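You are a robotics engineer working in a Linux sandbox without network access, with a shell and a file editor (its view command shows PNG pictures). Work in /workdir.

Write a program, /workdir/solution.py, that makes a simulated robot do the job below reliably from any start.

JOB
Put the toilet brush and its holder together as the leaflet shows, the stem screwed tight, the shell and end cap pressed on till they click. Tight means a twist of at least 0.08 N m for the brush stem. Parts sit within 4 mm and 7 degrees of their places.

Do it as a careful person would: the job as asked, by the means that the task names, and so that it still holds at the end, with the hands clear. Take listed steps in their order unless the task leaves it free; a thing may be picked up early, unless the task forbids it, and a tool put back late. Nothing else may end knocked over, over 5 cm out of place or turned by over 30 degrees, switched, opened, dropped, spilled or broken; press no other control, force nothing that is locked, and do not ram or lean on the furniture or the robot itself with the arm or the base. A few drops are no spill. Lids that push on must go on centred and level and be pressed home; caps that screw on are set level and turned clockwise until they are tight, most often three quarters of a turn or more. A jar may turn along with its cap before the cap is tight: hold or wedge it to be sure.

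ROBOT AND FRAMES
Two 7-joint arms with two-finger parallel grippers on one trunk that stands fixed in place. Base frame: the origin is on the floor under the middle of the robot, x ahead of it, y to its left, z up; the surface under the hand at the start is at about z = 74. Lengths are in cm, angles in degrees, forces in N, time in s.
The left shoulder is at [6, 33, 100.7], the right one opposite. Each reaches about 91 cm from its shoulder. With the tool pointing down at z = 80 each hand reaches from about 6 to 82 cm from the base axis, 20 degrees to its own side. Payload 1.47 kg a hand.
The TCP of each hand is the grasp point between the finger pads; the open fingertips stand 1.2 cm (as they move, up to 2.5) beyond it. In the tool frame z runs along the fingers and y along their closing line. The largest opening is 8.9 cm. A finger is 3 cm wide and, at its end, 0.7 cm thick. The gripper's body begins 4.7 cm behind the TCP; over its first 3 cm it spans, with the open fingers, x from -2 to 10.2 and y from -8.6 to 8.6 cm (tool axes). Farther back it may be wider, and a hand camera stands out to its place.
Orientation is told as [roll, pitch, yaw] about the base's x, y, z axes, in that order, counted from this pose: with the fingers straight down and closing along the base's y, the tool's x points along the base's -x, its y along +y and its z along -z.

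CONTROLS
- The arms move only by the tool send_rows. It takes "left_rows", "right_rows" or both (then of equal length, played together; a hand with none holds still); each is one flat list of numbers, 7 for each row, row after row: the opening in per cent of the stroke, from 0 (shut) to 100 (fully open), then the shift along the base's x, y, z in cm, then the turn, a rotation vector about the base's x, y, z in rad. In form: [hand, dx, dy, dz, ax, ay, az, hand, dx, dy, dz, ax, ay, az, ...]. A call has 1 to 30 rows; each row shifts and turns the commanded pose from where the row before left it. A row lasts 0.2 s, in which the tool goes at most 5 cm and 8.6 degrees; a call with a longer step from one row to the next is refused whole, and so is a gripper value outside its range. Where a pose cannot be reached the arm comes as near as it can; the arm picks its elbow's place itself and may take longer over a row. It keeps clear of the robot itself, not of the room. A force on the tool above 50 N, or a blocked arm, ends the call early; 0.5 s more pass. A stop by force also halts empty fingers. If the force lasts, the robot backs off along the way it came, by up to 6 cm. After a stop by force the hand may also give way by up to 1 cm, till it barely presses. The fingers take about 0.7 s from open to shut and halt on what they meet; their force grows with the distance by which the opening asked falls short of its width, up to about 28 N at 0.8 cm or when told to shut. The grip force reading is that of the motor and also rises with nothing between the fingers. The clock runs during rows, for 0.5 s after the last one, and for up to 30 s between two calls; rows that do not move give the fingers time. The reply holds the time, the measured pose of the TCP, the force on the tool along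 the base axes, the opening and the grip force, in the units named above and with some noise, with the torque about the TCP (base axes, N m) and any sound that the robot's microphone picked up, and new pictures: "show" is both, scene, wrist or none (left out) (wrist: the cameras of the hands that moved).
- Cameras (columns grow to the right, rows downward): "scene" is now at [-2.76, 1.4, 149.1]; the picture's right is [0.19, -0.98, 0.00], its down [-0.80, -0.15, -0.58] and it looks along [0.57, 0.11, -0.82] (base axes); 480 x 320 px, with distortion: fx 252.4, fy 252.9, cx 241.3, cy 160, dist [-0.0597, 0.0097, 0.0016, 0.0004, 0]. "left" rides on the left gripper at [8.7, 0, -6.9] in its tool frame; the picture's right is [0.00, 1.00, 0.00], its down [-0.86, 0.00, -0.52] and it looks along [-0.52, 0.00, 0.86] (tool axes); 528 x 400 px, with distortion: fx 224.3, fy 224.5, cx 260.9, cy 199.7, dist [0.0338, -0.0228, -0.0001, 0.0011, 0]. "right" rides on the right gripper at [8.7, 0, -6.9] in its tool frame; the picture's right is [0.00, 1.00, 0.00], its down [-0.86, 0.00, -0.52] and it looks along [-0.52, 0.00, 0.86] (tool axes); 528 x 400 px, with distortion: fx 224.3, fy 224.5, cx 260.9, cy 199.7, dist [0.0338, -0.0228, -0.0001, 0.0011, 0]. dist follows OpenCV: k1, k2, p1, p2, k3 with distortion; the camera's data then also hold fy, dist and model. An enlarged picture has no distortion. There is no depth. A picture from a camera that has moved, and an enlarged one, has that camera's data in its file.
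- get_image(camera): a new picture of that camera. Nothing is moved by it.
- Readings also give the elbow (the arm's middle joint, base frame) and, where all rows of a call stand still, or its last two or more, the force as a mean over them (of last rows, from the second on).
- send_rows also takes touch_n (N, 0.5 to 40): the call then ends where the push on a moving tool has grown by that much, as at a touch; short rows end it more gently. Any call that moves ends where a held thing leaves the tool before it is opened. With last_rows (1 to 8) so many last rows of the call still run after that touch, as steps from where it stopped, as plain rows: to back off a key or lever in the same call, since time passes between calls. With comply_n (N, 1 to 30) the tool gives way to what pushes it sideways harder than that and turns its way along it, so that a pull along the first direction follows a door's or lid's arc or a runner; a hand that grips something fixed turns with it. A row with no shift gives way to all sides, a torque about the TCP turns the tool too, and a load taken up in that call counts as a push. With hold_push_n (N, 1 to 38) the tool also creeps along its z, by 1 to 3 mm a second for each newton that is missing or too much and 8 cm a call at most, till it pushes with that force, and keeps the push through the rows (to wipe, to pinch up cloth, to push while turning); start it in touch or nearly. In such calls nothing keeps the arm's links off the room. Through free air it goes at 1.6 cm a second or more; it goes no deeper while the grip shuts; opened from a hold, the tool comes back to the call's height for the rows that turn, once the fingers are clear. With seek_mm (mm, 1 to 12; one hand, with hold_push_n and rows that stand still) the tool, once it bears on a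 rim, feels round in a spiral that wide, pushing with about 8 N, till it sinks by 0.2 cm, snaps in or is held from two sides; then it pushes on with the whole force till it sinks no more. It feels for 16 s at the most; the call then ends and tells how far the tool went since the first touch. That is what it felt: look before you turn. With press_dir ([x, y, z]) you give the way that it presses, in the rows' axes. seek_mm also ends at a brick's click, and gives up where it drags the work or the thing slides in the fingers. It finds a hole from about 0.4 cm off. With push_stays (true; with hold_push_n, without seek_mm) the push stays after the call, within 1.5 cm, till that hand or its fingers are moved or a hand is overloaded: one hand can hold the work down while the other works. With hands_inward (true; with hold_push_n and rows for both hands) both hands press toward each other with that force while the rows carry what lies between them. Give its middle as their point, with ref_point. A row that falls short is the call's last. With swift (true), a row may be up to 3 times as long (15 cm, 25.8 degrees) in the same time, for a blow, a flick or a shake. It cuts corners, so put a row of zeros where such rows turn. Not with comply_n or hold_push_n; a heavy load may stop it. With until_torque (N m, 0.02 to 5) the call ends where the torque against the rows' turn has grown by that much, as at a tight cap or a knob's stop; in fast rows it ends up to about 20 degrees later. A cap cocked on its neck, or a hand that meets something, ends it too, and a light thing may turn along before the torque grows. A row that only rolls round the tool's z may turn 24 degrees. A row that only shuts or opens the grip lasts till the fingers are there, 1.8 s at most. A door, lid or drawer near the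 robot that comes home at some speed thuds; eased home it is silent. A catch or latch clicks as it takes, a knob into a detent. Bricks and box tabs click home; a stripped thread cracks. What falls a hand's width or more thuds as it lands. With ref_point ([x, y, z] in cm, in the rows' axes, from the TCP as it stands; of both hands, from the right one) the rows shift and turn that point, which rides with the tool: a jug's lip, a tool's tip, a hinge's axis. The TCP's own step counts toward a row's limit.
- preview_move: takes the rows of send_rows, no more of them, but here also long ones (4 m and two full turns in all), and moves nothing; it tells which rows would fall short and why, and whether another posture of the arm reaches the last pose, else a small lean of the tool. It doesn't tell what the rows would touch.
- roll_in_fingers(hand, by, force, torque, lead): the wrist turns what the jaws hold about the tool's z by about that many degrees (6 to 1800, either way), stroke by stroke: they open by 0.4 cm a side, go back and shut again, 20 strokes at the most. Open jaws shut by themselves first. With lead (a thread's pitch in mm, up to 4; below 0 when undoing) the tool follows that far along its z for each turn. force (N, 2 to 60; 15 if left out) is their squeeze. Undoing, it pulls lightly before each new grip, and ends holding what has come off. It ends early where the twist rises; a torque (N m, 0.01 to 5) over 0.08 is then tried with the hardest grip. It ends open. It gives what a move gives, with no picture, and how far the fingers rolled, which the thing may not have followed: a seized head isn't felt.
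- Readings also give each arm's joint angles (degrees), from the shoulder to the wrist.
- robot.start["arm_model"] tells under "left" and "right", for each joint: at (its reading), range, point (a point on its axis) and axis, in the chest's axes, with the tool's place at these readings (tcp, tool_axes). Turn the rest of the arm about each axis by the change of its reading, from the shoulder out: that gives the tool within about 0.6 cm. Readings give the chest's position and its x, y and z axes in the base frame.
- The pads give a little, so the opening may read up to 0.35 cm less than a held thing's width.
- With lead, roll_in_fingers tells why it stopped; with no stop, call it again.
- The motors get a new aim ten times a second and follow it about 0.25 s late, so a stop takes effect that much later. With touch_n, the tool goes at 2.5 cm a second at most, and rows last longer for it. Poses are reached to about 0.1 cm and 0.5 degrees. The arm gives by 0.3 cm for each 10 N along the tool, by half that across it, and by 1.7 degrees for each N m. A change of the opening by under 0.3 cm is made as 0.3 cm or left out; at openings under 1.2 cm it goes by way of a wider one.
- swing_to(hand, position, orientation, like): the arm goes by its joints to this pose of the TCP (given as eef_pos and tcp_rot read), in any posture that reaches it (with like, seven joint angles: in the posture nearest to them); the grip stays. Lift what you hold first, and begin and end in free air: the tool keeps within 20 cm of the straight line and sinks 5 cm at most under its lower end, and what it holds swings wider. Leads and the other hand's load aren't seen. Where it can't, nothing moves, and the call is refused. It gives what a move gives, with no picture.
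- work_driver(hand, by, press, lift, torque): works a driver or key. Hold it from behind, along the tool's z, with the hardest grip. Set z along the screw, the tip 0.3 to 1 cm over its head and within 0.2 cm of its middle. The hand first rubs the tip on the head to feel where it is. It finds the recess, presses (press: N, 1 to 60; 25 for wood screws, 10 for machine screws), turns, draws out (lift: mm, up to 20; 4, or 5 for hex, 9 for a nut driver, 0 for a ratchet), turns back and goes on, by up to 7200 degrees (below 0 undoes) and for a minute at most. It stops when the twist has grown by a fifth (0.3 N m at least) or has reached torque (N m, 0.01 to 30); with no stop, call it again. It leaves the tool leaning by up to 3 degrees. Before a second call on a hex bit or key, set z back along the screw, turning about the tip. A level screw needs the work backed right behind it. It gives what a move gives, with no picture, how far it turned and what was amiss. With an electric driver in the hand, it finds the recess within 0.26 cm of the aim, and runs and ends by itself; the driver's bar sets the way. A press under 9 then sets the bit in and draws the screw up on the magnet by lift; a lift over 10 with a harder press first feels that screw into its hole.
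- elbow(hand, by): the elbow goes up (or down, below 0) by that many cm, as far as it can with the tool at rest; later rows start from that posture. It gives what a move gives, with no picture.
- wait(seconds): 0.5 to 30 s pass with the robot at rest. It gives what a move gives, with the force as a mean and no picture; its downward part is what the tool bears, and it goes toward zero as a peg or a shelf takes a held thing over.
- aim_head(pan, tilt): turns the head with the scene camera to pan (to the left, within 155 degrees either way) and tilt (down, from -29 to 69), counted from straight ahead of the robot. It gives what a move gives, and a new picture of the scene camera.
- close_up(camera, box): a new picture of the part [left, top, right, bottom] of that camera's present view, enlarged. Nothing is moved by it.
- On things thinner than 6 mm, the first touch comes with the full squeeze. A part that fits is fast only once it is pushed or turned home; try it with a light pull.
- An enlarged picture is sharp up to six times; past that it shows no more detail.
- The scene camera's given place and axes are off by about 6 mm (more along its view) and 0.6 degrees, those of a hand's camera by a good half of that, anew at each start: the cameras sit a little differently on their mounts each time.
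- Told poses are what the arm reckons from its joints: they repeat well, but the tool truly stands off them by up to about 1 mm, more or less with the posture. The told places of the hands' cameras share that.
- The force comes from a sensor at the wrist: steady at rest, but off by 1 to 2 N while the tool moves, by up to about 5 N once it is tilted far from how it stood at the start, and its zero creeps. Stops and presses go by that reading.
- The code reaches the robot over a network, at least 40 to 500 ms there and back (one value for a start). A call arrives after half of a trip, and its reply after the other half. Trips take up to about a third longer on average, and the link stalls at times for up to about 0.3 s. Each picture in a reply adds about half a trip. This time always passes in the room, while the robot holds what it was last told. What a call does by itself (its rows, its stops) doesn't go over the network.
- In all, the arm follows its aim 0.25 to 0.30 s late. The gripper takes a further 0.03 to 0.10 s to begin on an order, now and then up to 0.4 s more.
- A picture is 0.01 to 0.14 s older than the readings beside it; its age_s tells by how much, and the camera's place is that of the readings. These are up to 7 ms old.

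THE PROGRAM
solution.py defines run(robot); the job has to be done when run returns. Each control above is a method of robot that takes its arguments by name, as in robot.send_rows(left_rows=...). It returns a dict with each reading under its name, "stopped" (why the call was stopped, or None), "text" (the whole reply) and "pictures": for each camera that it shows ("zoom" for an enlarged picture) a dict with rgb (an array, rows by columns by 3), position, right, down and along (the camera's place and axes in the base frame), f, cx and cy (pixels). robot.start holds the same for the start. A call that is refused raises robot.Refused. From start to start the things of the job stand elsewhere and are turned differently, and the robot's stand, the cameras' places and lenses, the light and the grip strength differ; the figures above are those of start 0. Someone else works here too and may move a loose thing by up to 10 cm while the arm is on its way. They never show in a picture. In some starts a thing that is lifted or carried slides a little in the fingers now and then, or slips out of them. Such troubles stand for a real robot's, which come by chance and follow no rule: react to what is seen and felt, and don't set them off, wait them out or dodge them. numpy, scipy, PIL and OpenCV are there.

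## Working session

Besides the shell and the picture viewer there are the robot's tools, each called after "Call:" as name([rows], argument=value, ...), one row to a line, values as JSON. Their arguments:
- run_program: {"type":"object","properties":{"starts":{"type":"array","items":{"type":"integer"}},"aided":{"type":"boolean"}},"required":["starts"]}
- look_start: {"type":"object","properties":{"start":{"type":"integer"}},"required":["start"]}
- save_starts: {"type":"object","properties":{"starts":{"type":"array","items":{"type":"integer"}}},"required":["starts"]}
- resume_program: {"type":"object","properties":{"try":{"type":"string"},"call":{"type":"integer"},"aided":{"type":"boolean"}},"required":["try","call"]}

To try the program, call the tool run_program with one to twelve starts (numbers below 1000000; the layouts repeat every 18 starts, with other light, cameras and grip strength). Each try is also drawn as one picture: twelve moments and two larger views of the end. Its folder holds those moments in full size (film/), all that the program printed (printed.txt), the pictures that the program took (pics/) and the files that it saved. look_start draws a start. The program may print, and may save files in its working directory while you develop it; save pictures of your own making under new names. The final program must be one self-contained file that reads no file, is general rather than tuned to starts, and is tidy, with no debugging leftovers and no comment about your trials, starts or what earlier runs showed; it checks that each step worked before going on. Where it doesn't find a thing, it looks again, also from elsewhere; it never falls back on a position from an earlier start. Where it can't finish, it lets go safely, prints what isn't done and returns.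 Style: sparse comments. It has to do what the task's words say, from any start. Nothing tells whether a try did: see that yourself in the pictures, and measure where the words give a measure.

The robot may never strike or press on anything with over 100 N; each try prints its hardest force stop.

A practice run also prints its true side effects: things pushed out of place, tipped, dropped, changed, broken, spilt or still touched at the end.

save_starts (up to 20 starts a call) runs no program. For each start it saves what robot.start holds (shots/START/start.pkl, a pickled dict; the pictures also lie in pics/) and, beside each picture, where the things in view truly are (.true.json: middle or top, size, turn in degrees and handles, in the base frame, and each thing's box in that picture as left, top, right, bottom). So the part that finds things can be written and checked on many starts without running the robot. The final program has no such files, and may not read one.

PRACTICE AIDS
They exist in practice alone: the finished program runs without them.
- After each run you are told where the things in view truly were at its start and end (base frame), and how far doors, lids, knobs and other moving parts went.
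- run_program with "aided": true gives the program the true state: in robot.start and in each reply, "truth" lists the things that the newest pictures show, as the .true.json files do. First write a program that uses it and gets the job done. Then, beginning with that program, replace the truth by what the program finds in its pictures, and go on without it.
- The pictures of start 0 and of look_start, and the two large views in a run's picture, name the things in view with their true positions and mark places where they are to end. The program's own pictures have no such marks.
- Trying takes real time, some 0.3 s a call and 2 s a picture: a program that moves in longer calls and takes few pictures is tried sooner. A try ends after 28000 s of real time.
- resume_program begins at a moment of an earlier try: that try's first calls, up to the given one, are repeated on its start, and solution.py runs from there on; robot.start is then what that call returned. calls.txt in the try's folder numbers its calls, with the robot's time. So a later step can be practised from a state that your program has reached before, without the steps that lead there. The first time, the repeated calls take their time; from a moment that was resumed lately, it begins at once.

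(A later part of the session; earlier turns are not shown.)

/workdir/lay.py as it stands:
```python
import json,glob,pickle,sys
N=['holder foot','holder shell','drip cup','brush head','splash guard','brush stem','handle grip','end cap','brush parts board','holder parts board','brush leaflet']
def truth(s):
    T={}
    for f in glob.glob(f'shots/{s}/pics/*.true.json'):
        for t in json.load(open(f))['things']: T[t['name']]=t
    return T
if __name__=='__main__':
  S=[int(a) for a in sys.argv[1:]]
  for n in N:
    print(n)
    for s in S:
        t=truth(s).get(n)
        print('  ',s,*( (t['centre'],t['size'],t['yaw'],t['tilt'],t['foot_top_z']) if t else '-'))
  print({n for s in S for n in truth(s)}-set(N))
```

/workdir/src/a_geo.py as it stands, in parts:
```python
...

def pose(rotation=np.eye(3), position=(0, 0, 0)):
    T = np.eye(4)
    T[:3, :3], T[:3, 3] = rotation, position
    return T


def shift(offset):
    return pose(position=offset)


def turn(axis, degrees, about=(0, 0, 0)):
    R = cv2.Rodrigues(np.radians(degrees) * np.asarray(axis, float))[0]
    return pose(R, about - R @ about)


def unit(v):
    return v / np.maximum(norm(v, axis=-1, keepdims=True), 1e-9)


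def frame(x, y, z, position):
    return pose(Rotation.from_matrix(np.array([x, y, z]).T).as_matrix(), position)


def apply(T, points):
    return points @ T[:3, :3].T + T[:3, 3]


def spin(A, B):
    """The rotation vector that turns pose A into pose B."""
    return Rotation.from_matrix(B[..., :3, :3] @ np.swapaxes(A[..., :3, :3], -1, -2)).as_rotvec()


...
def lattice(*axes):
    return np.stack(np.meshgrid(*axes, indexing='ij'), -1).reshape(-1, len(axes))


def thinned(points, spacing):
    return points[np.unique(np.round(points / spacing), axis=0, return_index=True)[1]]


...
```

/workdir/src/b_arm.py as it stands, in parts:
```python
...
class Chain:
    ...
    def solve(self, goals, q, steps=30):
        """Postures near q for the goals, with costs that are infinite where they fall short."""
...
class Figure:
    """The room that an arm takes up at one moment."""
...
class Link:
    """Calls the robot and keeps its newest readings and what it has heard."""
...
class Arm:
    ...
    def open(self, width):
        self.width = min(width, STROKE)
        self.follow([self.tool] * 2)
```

```bash
cd /workdir; cat > src/c_shape.py <<'E'

# ---------------------------------------------------------------- models of the things

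def ring(a, b, z, power, count=48):
    t = (np.arange(count) + 0.5) * 2 * np.pi / count
    r = (np.abs(np.cos(t)) ** power + np.abs(np.sin(t)) ** power) ** (-1 / power)
    return np.c_[a * r * np.cos(t), b * r * np.sin(t), np.full(count, z)]


def oval(*profile):
    """Rings of the holder's section, each given by its offset from the shell's outside and its height."""
    return [ring(5 + offset, 2.9 + offset, z, 3.2) for offset, z in profile]


def round_(*profile, count=48):
    return [ring(radius, radius, z, 2, count) for radius, z in profile]


def square(*profile):
    return [ring(a, b, z, 1000, 4) for a, b, z in profile]


class Shape:
    """A solid made of lofts. Each is a closed run of rings: up the outside, then down the inside."""

    def __init__(self, *lofts, spacing=0.2):
        ends, faces, triangles = [], [], []
        for loft in map(np.array, lofts):
            ahead, aside = np.roll(loft, -1, 0), np.roll(loft, -1, 1)
            across = np.roll(ahead, -1, 1)
            normal = unit(np.cross(aside - ahead, across - loft))
            ends += [(loft, aside), (loft, ahead)]
            faces += [(normal, np.roll(normal, 1, 0)), (normal, np.roll(normal, 1, 1))]
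            triangles += [(loft, aside, across), (loft, across, ahead)]
        ends, faces, triangles = (np.concatenate([np.stack(group, 2).reshape(-1, len(group), 3) for group in groups])
                                  for groups in (ends, faces, triangles))
        sides = triangles[:, 1:] - triangles[:, :1]
        areas = norm(np.cross(sides[:, 0], sides[:, 1]), axis=1) / 2
        self.triangles = triangles[areas > 1e-6]

        edges = ends[:, 1] - ends[:, 0]
        run = np.cumsum(norm(edges, axis=1))
        marks = np.arange(spacing / 2, run[-1], spacing)
        edge = np.searchsorted(run, marks)
        self.tangents, self.faces = unit(edges[edge]), faces[edge]
        self.marks = ends[edge, 1] - self.tangents * (run[edge] - marks)[:, None]
        self.sharp = self.faces.prod(1).sum(1) < 0.9

        random = np.random.default_rng(0)
        chosen = random.choice(len(areas), int(areas.sum() / spacing ** 2), p=areas / areas.sum())
        spread = (random.dirichlet([1, 1, 1], len(chosen))[..., None] * triangles[chosen]).sum(1)
        self.skin = random.permutation(thinned(np.r_[self.marks[self.sharp], spread], 2 * spacing))
        self.box = np.array([self.skin.min(0), self.skin.max(0)])
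        self.middle = self.box.mean(0)
        self.radius = norm(self.skin - self.middle, axis=1).max()

    def edges(self, eye, count):
        """Points and tangents of the outline and of the creases that are in sight from the eye."""
        facing = np.einsum('ijk,ik->ij', self.faces, eye - self.marks) > 0
        found = np.flatnonzero((facing[:, 0] != facing[:, 1]) | (facing[:, 0] & self.sharp))
        found = found[np.linspace(0, len(found) - 1, min(count, len(found))).astype(int)]
        found = found[~self.hides(eye, self.marks[found] + 0.02 * self.faces[found].sum(1))]
        return self.marks[found], self.tangents[found]

    def hides(self, eye, points):
        corners = self.triangles - eye
        planes = np.cross(np.roll(corners, 1, 1), np.roll(corners, -1, 1))
        volume = (planes[:, 0] * corners[:, 0]).sum(1)
        front = volume > 1e-6
        a, b, c = np.float32(planes[front]).transpose(1, 0, 2) @ np.float32(points - eye).T
        return ((np.minimum(np.minimum(a, b), c) > 0) & (a + b + c > np.float32(1.002 * volume[front, None]))).any(0)

E
cat > src/e_view.py <<'E'

# ---------------------------------------------------------------- vision

class Camera:
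    def __init__(self, name, picture):
        self.name = name
        self.size = np.array(picture['rgb'].shape[1::-1])
        self.f, self.centre = picture['f'], np.array([picture['cx'], picture['cy']])
        self.error = np.eye(4)
        self.table_tint = np.zeros(3)


def told_pose(picture):
    return frame(picture['right'], picture['down'], picture['along'], picture['position'])


def sample(image, pixels):
    """The image's values at an array of pixels; zero outside of it."""
    flat = np.float32(pixels).reshape(len(pixels), -1, 2)
    return cv2.remap(image, flat, None, cv2.INTER_LINEAR).reshape(pixels.shape[:-1] + image.shape[2:])


class View:
    """A picture without distortion, with its camera's pose and the arms that stand in it."""

    def __init__(self, camera, picture, figures):
        self.camera, self.figures = camera, figures
        self.told = told_pose(picture)
        self.pose = self.told @ camera.error
        self.f, self.centre = picture['f'], np.array([picture['cx'], picture['cy']])
        self.rgb = np.ascontiguousarray(picture['rgb'])
        if 'dist' in picture:
            lens, plain = (np.array([[self.f, 0, self.centre[0]], [0, fy, self.centre[1]], [0, 0, 1]])
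                           for fy in (picture['fy'], self.f))
            self.rgb = cv2.undistort(self.rgb, lens, np.array(picture['dist'], float), None, plain)
        smooth = cv2.GaussianBlur(np.float32(self.rgb), (0, 0), 0.7)
        self.tint = np.log(smooth + 6)
        light = cv2.GaussianBlur(smooth.mean(2), (0, 0), 4)[..., None] + 30
        self.slopes = [cv2.Scharr(smooth, -1, *order) / 32 / light for order in ((1, 0), (0, 1))]
        self.grain = float(np.median(norm(self.slopes[0][::4, ::4], axis=2)))

    @property
    def eye(self):
        return self.pose[:3, 3]

    def project(self, points):
        local = (points - self.eye) @ self.pose[:3, :3]
        return local[..., :2] / np.maximum(local[..., 2:], 0.01) * self.f + self.centre

    def scale(self, point):
        """Pixels to the cm."""
        return self.f / max((point - self.eye) @ self.pose[:3, 2], 5)

    def shows(self, points):
        pixels = self.project(points)
        shown = ((pixels > 3) & (pixels < self.camera.size - 4)).all(1)
        for figure in self.figures:
            shown[shown] = ~figure.hides(self.eye, points[shown])
        return shown

    def normals(self, points, tangents):
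        return unit(self.project(points + 0.01 * tangents) - self.project(points)) @ [[0, 1], [-1, 0]]


class Match:
    """The picture's edges that lie near each point of a thing's edges, measured across them."""

    def __init__(self, view, thing, others, reach, count):
        self.view, self.thing = view, thing
        marks, tangents = thing.shape.edges(apply(inv(thing.pose), view.eye), count)
        points = apply(thing.pose, marks)
        shown = view.shows(points)
        for other in others:
            if other is not thing and other.may_hide(view.eye, thing):
                back = inv(other.pose)
                shown[shown] = ~other.shape.hides(apply(back, view.eye), apply(back, points[shown]))
        self.marks, self.share = marks[shown], shown.mean()
        if not shown.any():
            return
        self.scale = view.scale(thing.middle)
        self.pixels = view.project(points[shown])
        self.normals = view.normals(points[shown], tangents[shown] @ thing.pose[:3, :3].T)
        half = int(max(reach * self.scale, 4))
        steps = np.arange(-half, half + 1.)
        dx, dy = (sample(slope, self.pixels[:, None] + steps[:, None] * self.normals[:, None])
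                  for slope in view.slopes)
        nx, ny = self.normals.T[..., None, None]
        across, along = norm(dx * nx + dy * ny, axis=2), norm(dx * ny - dy * nx, axis=2)
        before, here, after = across[:, :-2], across[:, 1:-1], across[:, 2:]
        peak = (here > before) & (here >= after)
        self.steps = steps[1:-1] + peak * (after - before) / np.maximum(4 * here - 2 * before - 2 * after, 1e-9)
        power = peak * np.maximum(here - 1.5 * along[:, 1:-1], 0) ** 2
        self.strength = power / (power + (0.01 + 2.5 * view.grain) ** 2)

    def weigh(self, blur):
        """For each point, how well an edge bears it out, and how many pixels away that edge is."""
        points = apply(self.thing.pose, self.marks)
        gaps = self.steps - ((self.view.project(points) - self.pixels) * self.normals).sum(1, keepdims=True)
        weights = self.strength * np.exp(-0.5 * gaps ** 2 / self.variance(blur))
        return weights.max(1), (weights ** 2 * gaps).sum(1) / ((weights ** 2).sum(1) + 1e-12)

    def variance(self, blur):
        return (blur * self.scale) ** 2 + 1

    def slopes(self):
        """How the points move across their edges as the thing moves, and as the camera does."""
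        points, R = apply(self.thing.pose, self.marks), self.view.pose[:3, :3]
        local = (points - self.view.eye) @ R
        slope = np.c_[self.normals, -(self.normals * local[:, :2]).sum(1) / local[:, 2]] * self.view.f / local[:, 2:]
        return (np.c_[slope @ R.T, np.cross(points - self.thing.middle, slope @ R.T)],
                -np.c_[slope, np.cross(local, slope)])


def match_all(things, views, others, reach, count):
    matches = [Match(view, thing, [*things, *others], reach, count) for view in views for thing in things]
    return [match for match in matches if len(match.marks) > 5]


def small_move(twist):
    return pose(cv2.Rodrigues(twist[3:])[0], twist[:3])


def fit(things, views, others=(), blurs=(0.4, 0.2, 0.08, 0.03), count=300, anchor=None, calibrate=False):
    """Moves the things till their edges lie on those of the views.

    Each camera but the anchor may give way a little; when calibrating, it keeps what it gave.
    """
    cameras = list({view.camera: None for view in views})
    slots = {item: np.arange(6) + 6 * i for i, item in enumerate([*things, *cameras])}
    slack = [0.5 if calibrate else 0.005 if camera is anchor else 0.05 for camera in cameras]
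    stiffness = np.concatenate([thing.freedom for thing in things] + [[s] * 3 + [s / 50] * 3 for s in slack]) ** -2.
    origins = [(thing.pose, thing.middle) for thing in things]
    state = np.zeros(len(stiffness))
    for view in views:
        view.pose = view.told @ view.camera.error
    for blur in blurs:
        matches = match_all(things, views, others, 3 * blur, count)
        for _ in range(4):
            H, g = np.diag(stiffness), -stiffness * state
            for match in matches:
                support, gaps = match.weigh(blur)
                J, slot = np.hstack(match.slopes()), np.r_[slots[match.thing], slots[match.view.camera]]
                weighted = J.T * support / match.variance(blur) * 200 / count
                H[np.ix_(slot, slot)] += weighted @ J
                g[slot] += weighted @ gaps
            state += np.linalg.solve(H, g)
            for thing, (origin, middle) in zip(things, origins):
                thing.pose = shift(middle) @ small_move(state[slots[thing]]) @ shift(-middle) @ origin
            for view in views:
                view.pose = view.told @ view.camera.error @ small_move(state[slots[view.camera]])
    if calibrate:
        for camera in cameras:
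            camera.error = camera.error @ small_move(state[slots[camera]])

E
cat > dev/off.py <<'E'
# offline helpers
import glob, json, pickle, time, sys, os
from PIL import Image
sys.path.insert(0, '/workdir')
from lay import truth as _truth
np.set_printoptions(precision=2, suppress=True, linewidth=170)
NAMES = dict(foot='holder foot', shell='holder shell', cup='drip cup', head='brush head', guard='splash guard', stem='brush stem', grip='handle grip', cap='end cap', rack='brush parts board', board='holder parts board')
def truth(s): return {**_truth(s % 18 + 18), **_truth(s % 18)}
class FakeRobot:
    def __init__(s, st): s.start = st
def readpic(f):
    p = json.load(open(f[:-4] + '.json')); p['rgb'] = np.array(Image.open(f).convert('RGB')); return p
def load(d, start=True):
    """dict number -> View"""
    st = pickle.load(open(d + '/start.pkl', 'rb')) if os.path.exists(d + '/start.pkl') else pickle.load(open('shots/%d/start.pkl' % (int(d.split('start')[1]) % 36), 'rb'))
    link = Link(FakeRobot(st)); arms = [Arm(link, h) for h in ('left', 'right')]
    cams = {c: Camera(c, readpic(f'{d}/pics/000_{c}.png')) for c in ('scene', 'left', 'right')}
    V = {}
    if start:
        for c in cams: V['0' + c] = View(cams[c], readpic(f'{d}/pics/000_{c}.png'), [Figure(a) for a in arms])
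    for e in pickle.load(open(d + '/log.pkl', 'rb')):
        link.readings.update(e[3])
        for f in sorted(glob.glob(f'{d}/pics/{e[0]:03d}_*.png')):
            c = f[:-4].split('_')[-1]; zoom = c == 'zoom'
            c = e[2]['camera'] if zoom else c
            v = V[e[0]] = View(cams[c], readpic(f), [Figure(a) for a in arms]); v.zoom = zoom; v.n = e[0]
    return V, cams
def draw(view, things, others=(), s=2, crop=None, robot=False):
    im = cv2.resize(view.rgb, None, fx=s, fy=s, interpolation=cv2.INTER_CUBIC)
    im = np.uint8(255 * (im / 255.) ** .7)
    if robot:
        px = lattice(np.arange(0, view.camera.size[0], 5.), np.arange(0, view.camera.size[1], 5.))
        P = apply(view.pose, np.c_[(px - view.centre) / view.f, np.ones(len(px))] * 200)
        for u in px[~view.shows(P)]: cv2.circle(im, tuple(int(a) for a in u * s), 0, (255, 0, 255), -1)
    for t in things:
        for m in match_all([t], [view], [*[o for o in things if o is not t], *others], .1, 600):
            w, _ = m.weigh(.03)
            for u, a in zip(m.pixels, w): cv2.circle(im, tuple(int(round(v)) for v in ((u + .5) * s - .5) * 16), 14, (int(255 * (1 - a)), int(255 * a), 0), -1, cv2.LINE_AA, 4)
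    if crop is not None:
        u = (view.project(crop.middle) * s).astype(int); r = int(crop.shape.radius * view.scale(crop.middle) * s * 1.1)
        im = cv2.getRectSubPix(im, (2 * r, 2 * r), (float(np.clip(u[0], 0, im.shape[1])), float(np.clip(u[1], 0, im.shape[0]))))
    return im
def sheet(ims, cols, size, out='pics/m1.png'):
    M = Image.new('RGB', (size[0] * cols, size[1] * -(-len(ims) // cols)))
    for k, i in enumerate(ims):
        i = Image.fromarray(i); f = min(size[0] / i.width, size[1] / i.height)
        M.paste(i.resize((int(i.width * f), int(i.height * f)), Image.LANCZOS), (k % cols * size[0], k // cols * size[1]))
    M.save(out)
def true_pose(t, shape):
    T = turn(Z, t['yaw']) @ turn(X, t['tilt'] if t['tilt'] > 30 else 0)
    return shift(t['centre']) @ T @ shift(-shape.middle)
E
cat > dev/model.py <<'E'
for f in ('src/a_geo.py', 'src/b_arm.py', 'src/e_view.py', 'dev/off.py'): exec(open(f).read())
exec(open('src/c_shape.py').read().replace("        self.sharp =", "        self.ends, self.edge, self.t = ends, edge, (run[edge] - marks) / norm(edges[edge], axis=1)\n        self.sharp =").replace("        return self.marks[found], self", "        self.found = found\n        return self.marks[found], self"))
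def ends_of(lofts):
    ends = []
    for loft in map(np.array, lofts): ends += [(loft, np.roll(loft, -1, 1)), (loft, np.roll(loft, -1, 0))]
    return np.concatenate([np.stack(g, 2).reshape(-1, 2, 3) for g in ends])
class Thing:
    freedom = [2, 2, .02, .002, .002, .3]
    def __init__(s, name, fn, par, fixed=()):
        s.name, s.fn, s.par = name, fn, dict(par); s.free = [k for k in par if k not in fixed]; s.build()
    def build(s): s.shape = Shape(*s.fn(**s.par), spacing=.4 if s.name in ('rack', 'board') else .15)
    middle = property(lambda s: apply(s.pose, s.shape.middle))
    def may_hide(s, eye, t):
        d = t.middle - eye; k = np.clip((s.middle - eye) @ d / (d @ d), 0, 1)
        return norm(eye + k * d - s.middle) < s.shape.radius + k * t.shape.radius
def ov(n, *pr): return [ring(5 + o, 2.9 + o, z, n) for o, z in pr]
M = [
 Thing('foot', lambda n, o0, z0, o1, z1, o2, h, o3, o4, z4, zf: [round_((0, 0)) + ov(n, (o0, 0), (o1, z1), (o2, h), (o3, h), (o4, z4), (o4, zf)) + round_((0, zf))], dict(n=3.2, o0=1.4, z0=0, o1=1.4, z1=.4, o2=.85, h=1.8, o3=.25, o4=.03, z4=1.4, zf=.8), ['z0']),
 Thing('shell', lambda n, o, c, cz, h, w, wt, zt: [ov(n, (o - c, 0), (o, cz), (o, h), (-wt, h), (-w, h - zt), (-w, 0))], dict(n=3.2, o=0, c=.08, cz=.15, h=10.5, w=.25, wt=.12, zt=.5), ['wt', 'zt']),
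 Thing('cup', lambda n, o0, o1, z1, o2, z2, o, h, o3, o4, z4: [round_((0, 0)) + ov(n, (o0, 0), (o1, z1), (o2, z2), (o, z2), (o, h), (o3, h), (o4, z4), (-.9, .4)) + round_((0, .4))], dict(n=3.2, o0=-.7, o1=-.4, z1=2.5, o2=-.3, z2=8.5, o=0, h=9.7, o3=-.45, o4=-.7, z4=9.2)),
 Thing('guard', lambda n, op, z1, o, z2, r, h, ri: [round_((ri + .2, 0)) + ov(n, (op, 0), (op, z1), (o, z1), (o, z2)) + round_((r, z2), (r, h), (ri, h), (ri, .3))], dict(n=3.2, op=-.8, z1=.7, o=0, z2=1.1, r=1.5, h=2.4, ri=.85), ['op']),
 Thing('head', lambda a, b, z1, z2, r, z3, rs, h, n: [round_((0, 0)) + [ring(a, b, 0, n), ring(a, b, z1, n)] + round_((r, z2), (r, z3), (rs, z3), (rs, h - .1), (rs - .08, h), (0, h))], dict(a=2.55, b=.5, n=4., z1=7.2, z2=9., r=.7, z3=12.7, rs=.3, h=13.9)),
 Thing('stem', lambda r0, z0, z1, z2, rc, r, z3, rt, h: [round_((0, 0), (r0, 0), (r0, z0), (rc, z1), (rc, z2), (r, z2), (r, z3), (rt, h), (0, h), count=32)], dict(r0=.75, z0=5.8, z1=6., z2=6.4, rc=1.1, r=.6, z3=16.2, rt=.45, h=16.5), ['z0']),
 Thing('grip', lambda r, h, rc, ri, zc: [round_((rc, 0), (r, 0), (r, h), (rc, h), (ri, h - zc), (ri, zc), count=32)], dict(r=1.16, h=8.5, rc=.8, ri=.63, zc=.2)),
 Thing('cap', lambda r, z1, rt, h: [round_((0, 0), (r, 0), (r, z1), (rt, h), (0, h), count=32)], dict(r=1.25, z1=1.5, rt=.8, h=2.)),
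 Thing('rack', lambda a, b, h, sx, sy, sr, si, sh, bx, by, ba, bb, bh, bw, px, py, pr, ph, qx, qy, qr, qh: [square((0, 0, 0), (a, b, 0), (a, b, h), (0, 0, h)), np.add(round_((sr, h), (sr, sh), (si, sh), (si, h), count=24), [sx, sy, 0]), np.add(square((ba, bb, h), (ba, bb, bh), (ba - bw, bb - bw, bh), (ba - bw, bb - bw, h)), [bx, by, 0]), np.add(round_((0, h), (pr, h), (pr, ph), (0, ph), count=16), [px, py, 0]), np.add(round_((0, h), (qr, h), (qr, qh), (0, qh), count=16), [qx, qy, 0])],
   dict(a=10, b=15, h=.8, sx=5.5, sy=10, sr=1.2, si=.9, sh=3.3, bx=-3.5, by=10, ba=3, bb=1.4, bh=3.3, bw=.25, px=5.5, py=-3, pr=.55, ph=2.8, qx=-3.5, qy=-8, qr=.5, qh=1.5)),
]
def fit_dims(things, views, others, blur):
    ms = match_all(things, views, others, 3 * blur, 900)
    for t in things:
        H = np.diag(np.r_[np.array(t.freedom) ** -2., np.full(len(t.free), 1 / .1 ** 2)]); g = np.zeros(len(H))
        D = [(ends_of(t.fn(**{**t.par, k: t.par[k] + 1e-3})) - t.shape.ends) / 1e-3 for k in t.free]
        tree = cKDTree(t.shape.marks)
        for m in ms:
            if m.thing is not t: continue
            w, gaps = m.weigh(blur); J = m.slopes()[0]; i = tree.query(m.marks)[1]; e, u = t.shape.edge[i], t.shape.t[i][:, None]
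            J = np.c_[J, np.array([(((d[e, 0] * u + d[e, 1] * (1 - u)) @ t.pose[:3, :3].T) * J[:, :3]).sum(1) for d in D]).T]
            W = J.T * w / m.variance(blur); H += W @ J; g += W @ gaps
        x = np.linalg.solve(H, g); t.sd = np.sqrt(np.diag(inv(H)))[6:]
        t.pose = shift(t.middle) @ small_move(x[:6]) @ shift(-t.middle) @ t.pose
        for k, d in zip(t.free, x[6:]): t.par[k] += d
    for t in things: t.build()
if __name__ == '__main__':
    V, cams = load('runs/005_start0', False); V = {k: v for k, v in V.items() if k <= 45}
    V2, c2 = load('runs/016_start0', False)
    for v in V2.values(): v.camera = cams[v.camera.name]
    T = truth(0)
    for t in M: t.pose = true_pose(T[NAMES[t.name]], t.shape)
    M[-1].pose = M[-1].pose
    views = [v for v in V.values() if v.zoom] + list(V2.values())
    fit(M[:8], views, blurs=(.4, .3, .2), calibrate=True)
    for b in (.5, .5, .4, .3): fit_dims(M[8:], views, M[:8], b)
    for b in (.2, .2, .15, .1, .1, .06, .06, .04, .04, .03, .03, .02, .02):
        fit_dims(M, views, [], b); fit(M, views, blurs=(b,), calibrate=True)
    for t in M: print(t.name, t.middle - T[NAMES[t.name]]['centre'], ' '.join(f'{k}={t.par[k]:.2f}' + ('?' if s > .02 else '') for k, s in zip(t.free, t.sd)))
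    for c in cams.values(): print(c.name, c.error[:3, 3], np.degrees(spin(np.eye(4), c.error)))
    pickle.dump(({t.name: (t.par, t.pose) for t in M}, {c.name: c.error for c in cams.values()}), open('/tmp/model.pkl', 'wb'))
    sheet([draw(V[k], M) for k in (5, 6, 7, 12, 14, 15, 26, 27, 28, 30, 34, 41)], 3, (594, 450))
E
time python dev/model.py
```

```text
Traceback (most recent call last):
  File "/workdir/dev/model.py", line 45, in <module>
    V, cams = load('runs/005_start0', False); V = {k: v for k, v in V.items() if k <= 45}
              ~~~~^^^^^^^^^^^^^^^^^^^^^^^^^^
  File "<string>", line 25, in load
KeyError: 'camera'

real	0m0.607s
user	0m0.641s
sys	0m0.092s
```

View /workdir/pics/m1.png

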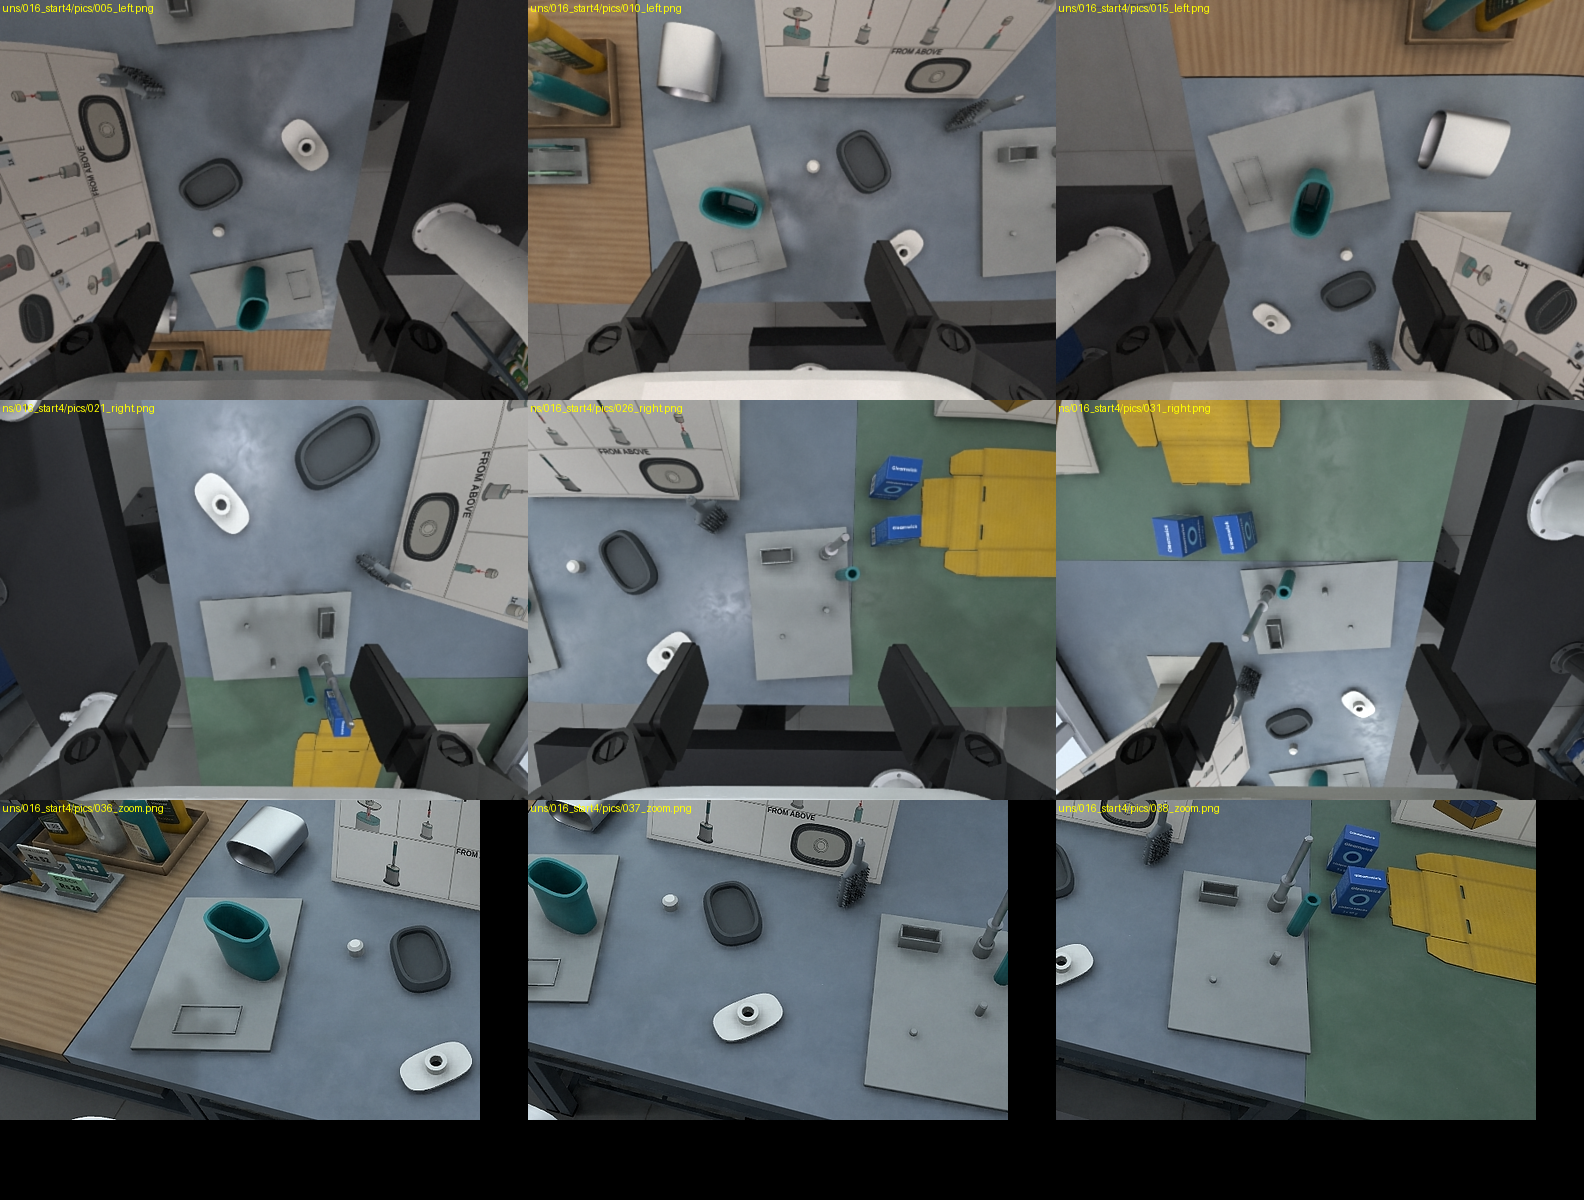

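```bash
cd /workdir; head -8 runs/016_start0/calls.txt | cut -c1-100; python - <<'E'
s=open('dev/off.py').read()
a=s.index("    for e in pickle.load(open(d + '/log.pkl'"); b=s.index("    return V, cams")
s=s[:a]+"""    files = [f for f in sorted(glob.glob(f'{d}/pics/*.png')) if '/000_' not in f]
    for e in pickle.load(open(d + '/log.pkl', 'rb')):
        link.readings.update(e[3])
        n = len(e[4]) if len(e) > 4 else 1 if e[1] in ('get_image', 'close_up', 'aim_head') else {'both': 2, 'wrist': 1, 'scene': 1}.get(e[2].get('show'), 0)
        for _ in range(min(n, len(files))):
            f = files.pop(0); c = f[:-4].split('_')[-1]; zoom = c == 'zoom'; k = e[0] if len(e) > 4 else int(f.split('/')[-1][:3])
            if only and k not in only: continue
            c = e[2]['camera'] if zoom else c
            v = V[k] = View(cams[c], readpic(f), [Figure(a) for a in arms]); v.zoom = zoom; v.n = k
"""+s[b:]
s=s.replace("def load(d, start=True):","def load(d, start=True, only=None):")
open('dev/off.py','w').write(s)
E
time python dev/model.py
```

```text
1 1.2 s send_rows
2 3.3 s send_rows
3 7.3 s send_rows
4 7.4 s get_image
5 8.4 s send_rows
6 8.5 s get_image
7 12.8 s send_rows
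8 12.8 s get_image
foot [-0.14  0.1   0.11] n=3.02 o0=1.35 o1=1.41 z1=0.81 o2=0.81 h=1.82 o3=0.30 o4=0.13 z4=0.65? zf=0.77
shell [-0.05  0.09  0.14] n=3.00 o=-0.01 c=0.19? cz=-0.01 h=10.50 w=0.27
cup [-0.1   0.06  0.25] n=3.03 o0=-0.49 o1=-0.47 z1=2.44? o2=-0.38 z2=9.28? o=0.00 h=9.70 o3=-0.54 o4=-0.70 z4=9.39
guard [-0.14  0.07  0.2 ] n=3.02 z1=0.94 o=0.02 z2=0.94 r=1.50 h=2.22 ri=0.82
head [-0.13  0.07  0.31] a=2.43 b=0.88 n=4.04? z1=6.78 z2=8.75 r=0.70 z3=12.54 rs=0.26 h=13.65
stem [-0.12 -0.02  0.19] r0=0.80 z1=6.91 z2=6.90 rc=1.12 r=0.59 z3=16.15 rt=0.46 h=16.39
grip [-0.09  0.06  0.17] r=1.17 h=8.46 rc=0.63 ri=0.63 zc=0.13?
cap [-0.09  0.07  0.13] r=1.26 z1=1.51 rt=0.81 h=2.03
rack [-0.06 -0.02  0.03] a=9.96 b=14.96 h=0.91 sx=5.50 sy=10.02 sr=1.30 si=0.95 sh=3.46 bx=-4.00 by=9.92 ba=3.01 bb=1.30 bh=3.33 bw=-0.01 px=5.66 py=-2.06? pr=0.65 ph=3.00? qx=-3.68? qy=-7.53? qr=0.87? qh=1.40?
scene [ 0.38 -0.11 -0.36] [ 0.53 -0.26 -0.64]
left [ 0.09  0.14 -0.07] [ 0.12  0.28 -0.05]
right [ 0.15 -0.03 -0.66] [-0.39  0.04  0.85]
real	0m27.450s
user	0m39.837s
sys	0m0.431s
```

View /workdir/pics/m1.png

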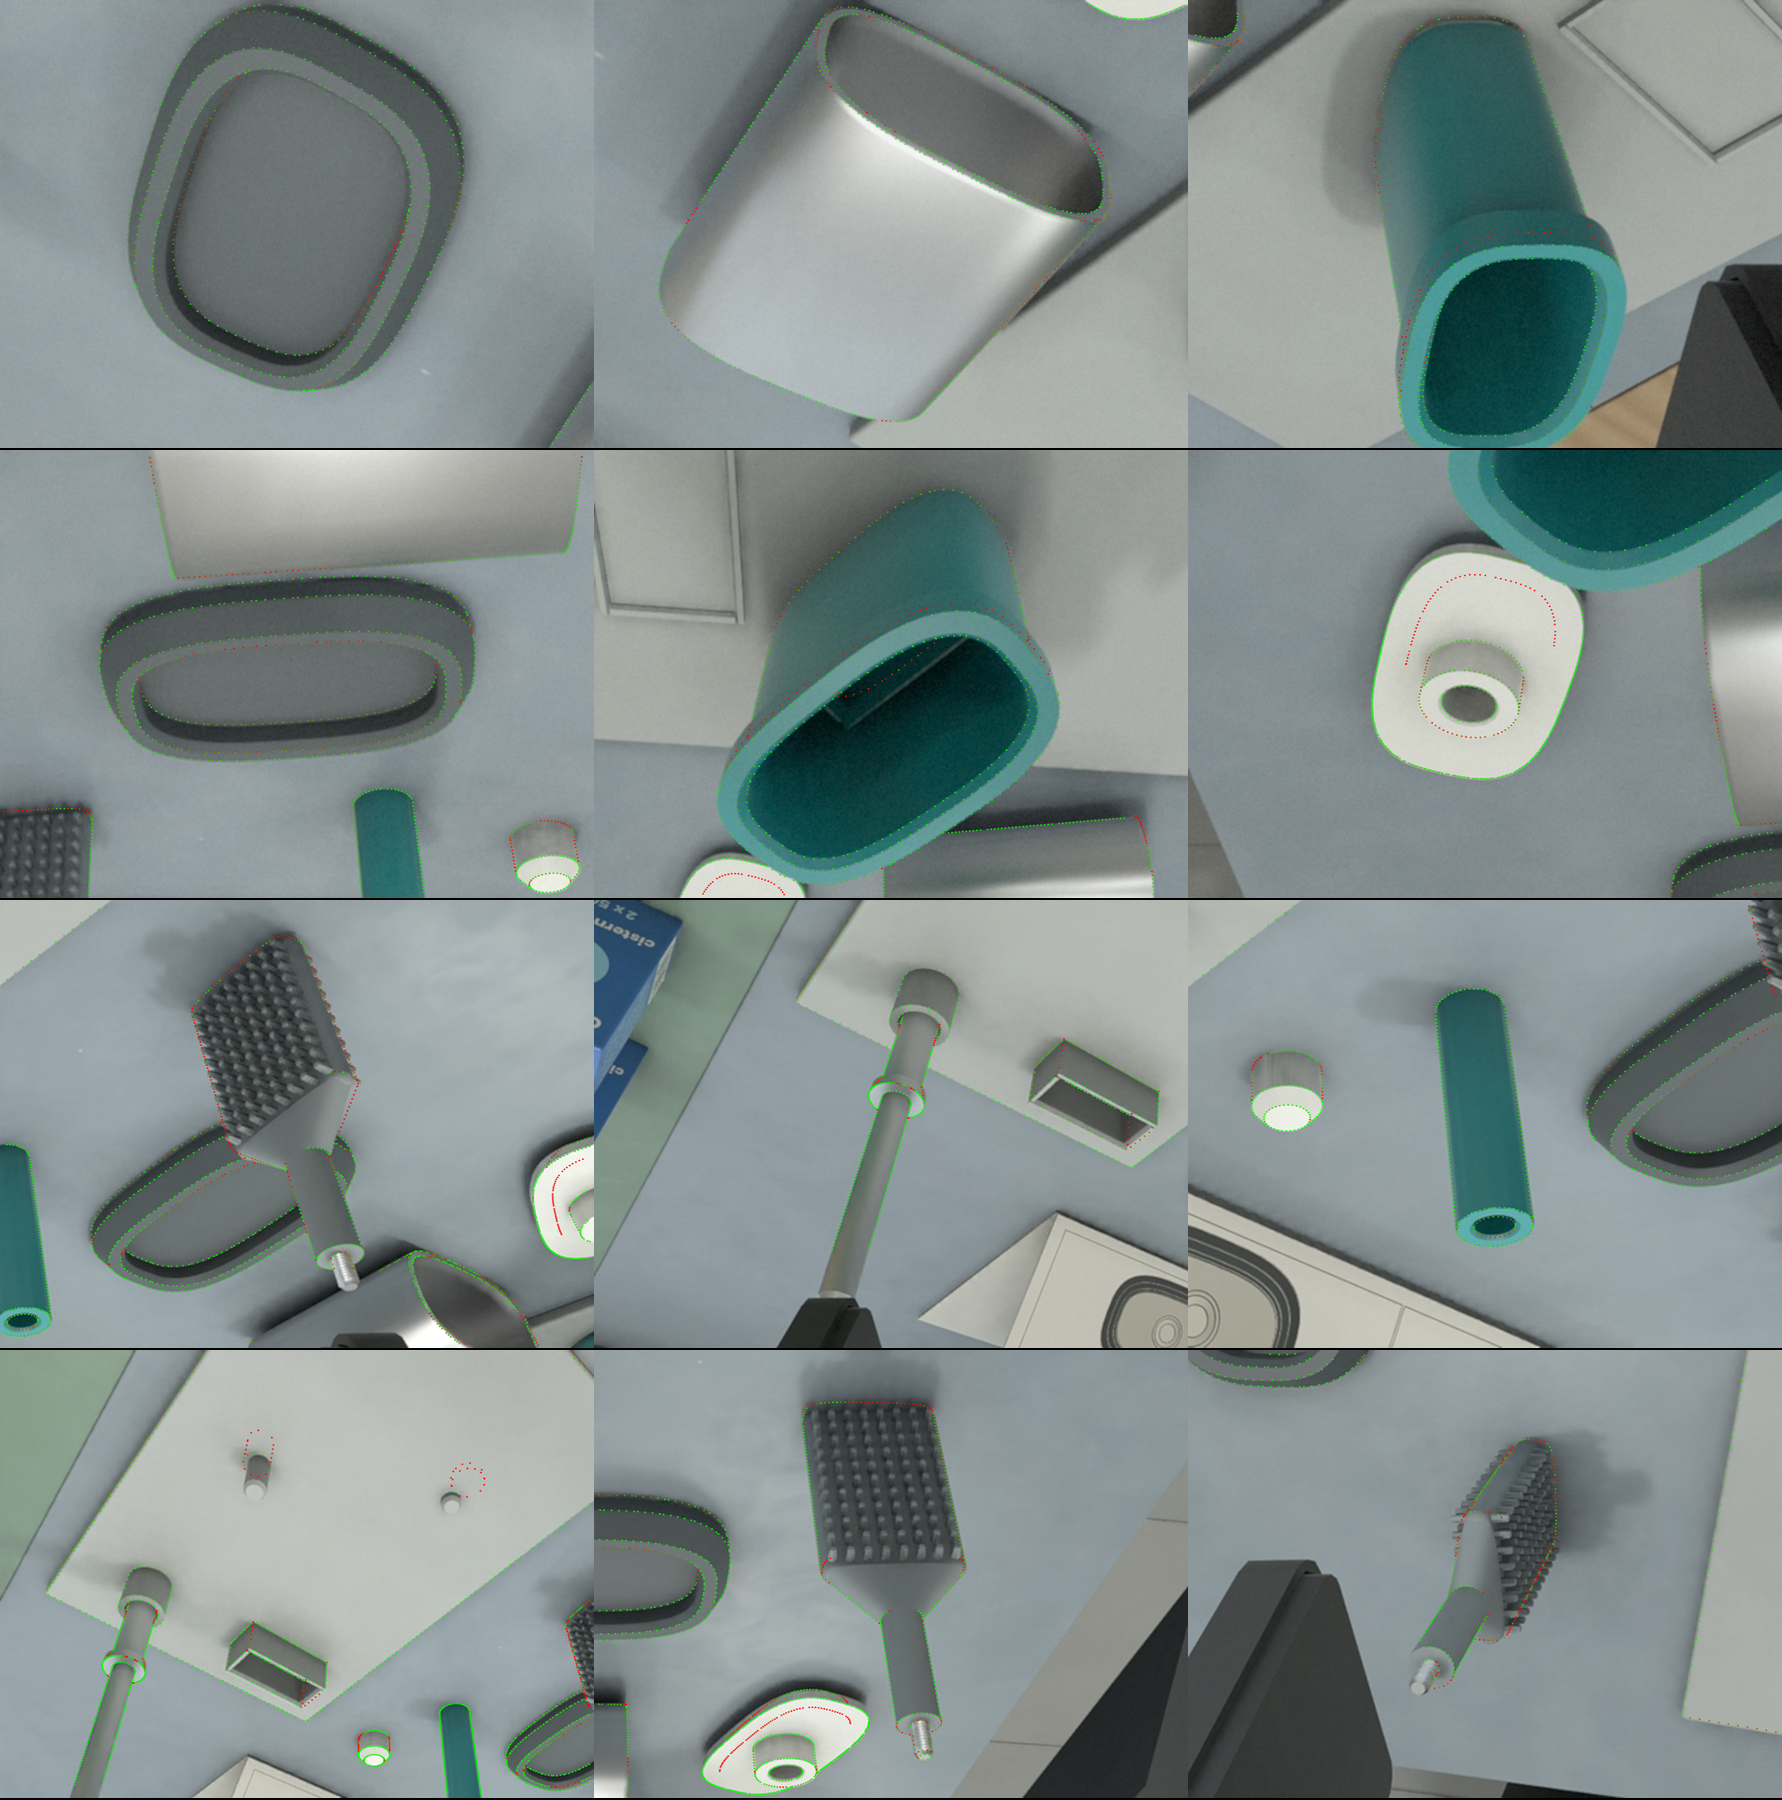

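```bash
cd /workdir; cat > dev/model2.py <<'E'
exec(open('dev/model.py').read().split("if __name__")[0])
V, cams = load('runs/005_start0', False, range(46))
V2, c2 = load('runs/016_start0', False)
for v in V2.values(): v.camera = cams[v.camera.name]
P, C = pickle.load(open('/tmp/model.pkl', 'rb'))
for c in C: cams[c].error = C[c]
up = dict(foot=dict(n=3, o0=1.4, o4=.08, z4=1.4, h=1.8), shell=dict(n=3, c=.08, cz=.15), cup=dict(n=3, z2=8.5, o0=-.7, o1=-.35, z1=1.2, o2=-.3), guard=dict(n=3, z1=.7, z2=1.05, h=2.35), head=dict(a=2.5, b=.45, n=4, z1=7, z2=9, z3=12.7, rs=.3, h=13.9),
 stem=dict(z0=6.5, z1=6.7, z2=7, z3=16.2, h=16.5), grip=dict(rc=.78, zc=.2, h=8.5), cap=dict(h=2), rack=dict(h=.8, bw=.25, px=5.5, py=-1, qx=-4, qy=-6, qr=.6))
for t in M:
    t.par, t.pose = P[t.name]; t.par.update(up[t.name]); t.free = [k for k in t.free if k not in ('h', 'n') or (t.name, k) in (('head', 'n'), ('guard', 'h'))]; t.build()
    t.pose = pose(turn(Z, np.degrees(np.arctan2(t.pose[1, 0], t.pose[0, 0])))[:3, :3], [*t.pose[:2, 3], 74.12 + .8 * (t.name in ('cup', 'stem'))]); t.freedom = [1, 1, .003, .0003, .0003, .1]
views = [v for v in V.values() if v.zoom] + [v for v in V2.values() if v.zoom]
fit(M, views, blurs=(.05,), calibrate=True)
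for b in (.3, .2, .1): fit_dims(M[8:], views + list(V2.values()), M[:8], b); M[8].par['bw'] = .25; M[8].build()
for b in (.05, .04, .04, .03, .03, .02, .02, .01, .01):
    fit_dims(M, views, [], b); fit(M, views, blurs=(b,), calibrate=True)
for t in M: print(t.name, t.pose[2, 3].round(2), ' '.join(f'{k}={t.par[k]:.2f}' + ('?' if s > .02 else '') for k, s in zip(t.free, t.sd)))
ims = [draw(V[k], M, crop=M[i]) for k, i in ((12, 0), (7, 2), (26, 4), (41, 4))] + [draw(V[27], M), draw(V[30], M)]
ims += [np.uint8(255 * (readpic(f)['rgb'] / 255) ** .7) for f in ['runs/013_start18/pics/%d_zoom.png' % k for k in (105, 127, 135)] + glob.glob('runs/006_start0/pics/1[34][018]_zoom.png')]
sheet(ims, 4, (440, 360))
E
python dev/model2.py
```

```text
foot 74.11 o0=1.37 o1=1.41 z1=0.79 o2=0.81 o3=0.30 o4=0.07 z4=1.49 zf=0.82
shell 74.11 o=0.02 c=0.29? cz=0.24 w=0.29
cup 74.98 o0=-0.49 o1=-0.45 z1=0.68? o2=-0.41 z2=8.50 o=0.01 o3=-0.51 o4=-0.70 z4=9.39
guard 74.14 z1=0.67 o=0.02 z2=1.06 r=1.50 h=2.34 ri=0.83
head 74.14 a=2.48 b=0.44 n=4.43? z1=7.11 z2=8.98 r=0.70 z3=12.79 rs=0.28
stem 74.92 r0=0.79 z1=7.01 z2=6.99 rc=1.12 r=0.60 z3=16.26 rt=0.46
grip 74.13 r=1.18 rc=0.76 ri=0.64 zc=0.12
cap 74.13 r=1.26 z1=1.49 rt=0.81
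rack 74.03 a=9.97 b=14.99 sx=5.50 sy=10.04 sr=1.30 si=0.95 sh=3.36 bx=-3.97 by=9.94 ba=2.97 bb=1.32 bh=3.21 bw=0.30 px=5.00 py=-0.99 pr=0.58 ph=3.13? qx=-4.02 qy=-5.99 qr=0.55 qh=1.24?
```

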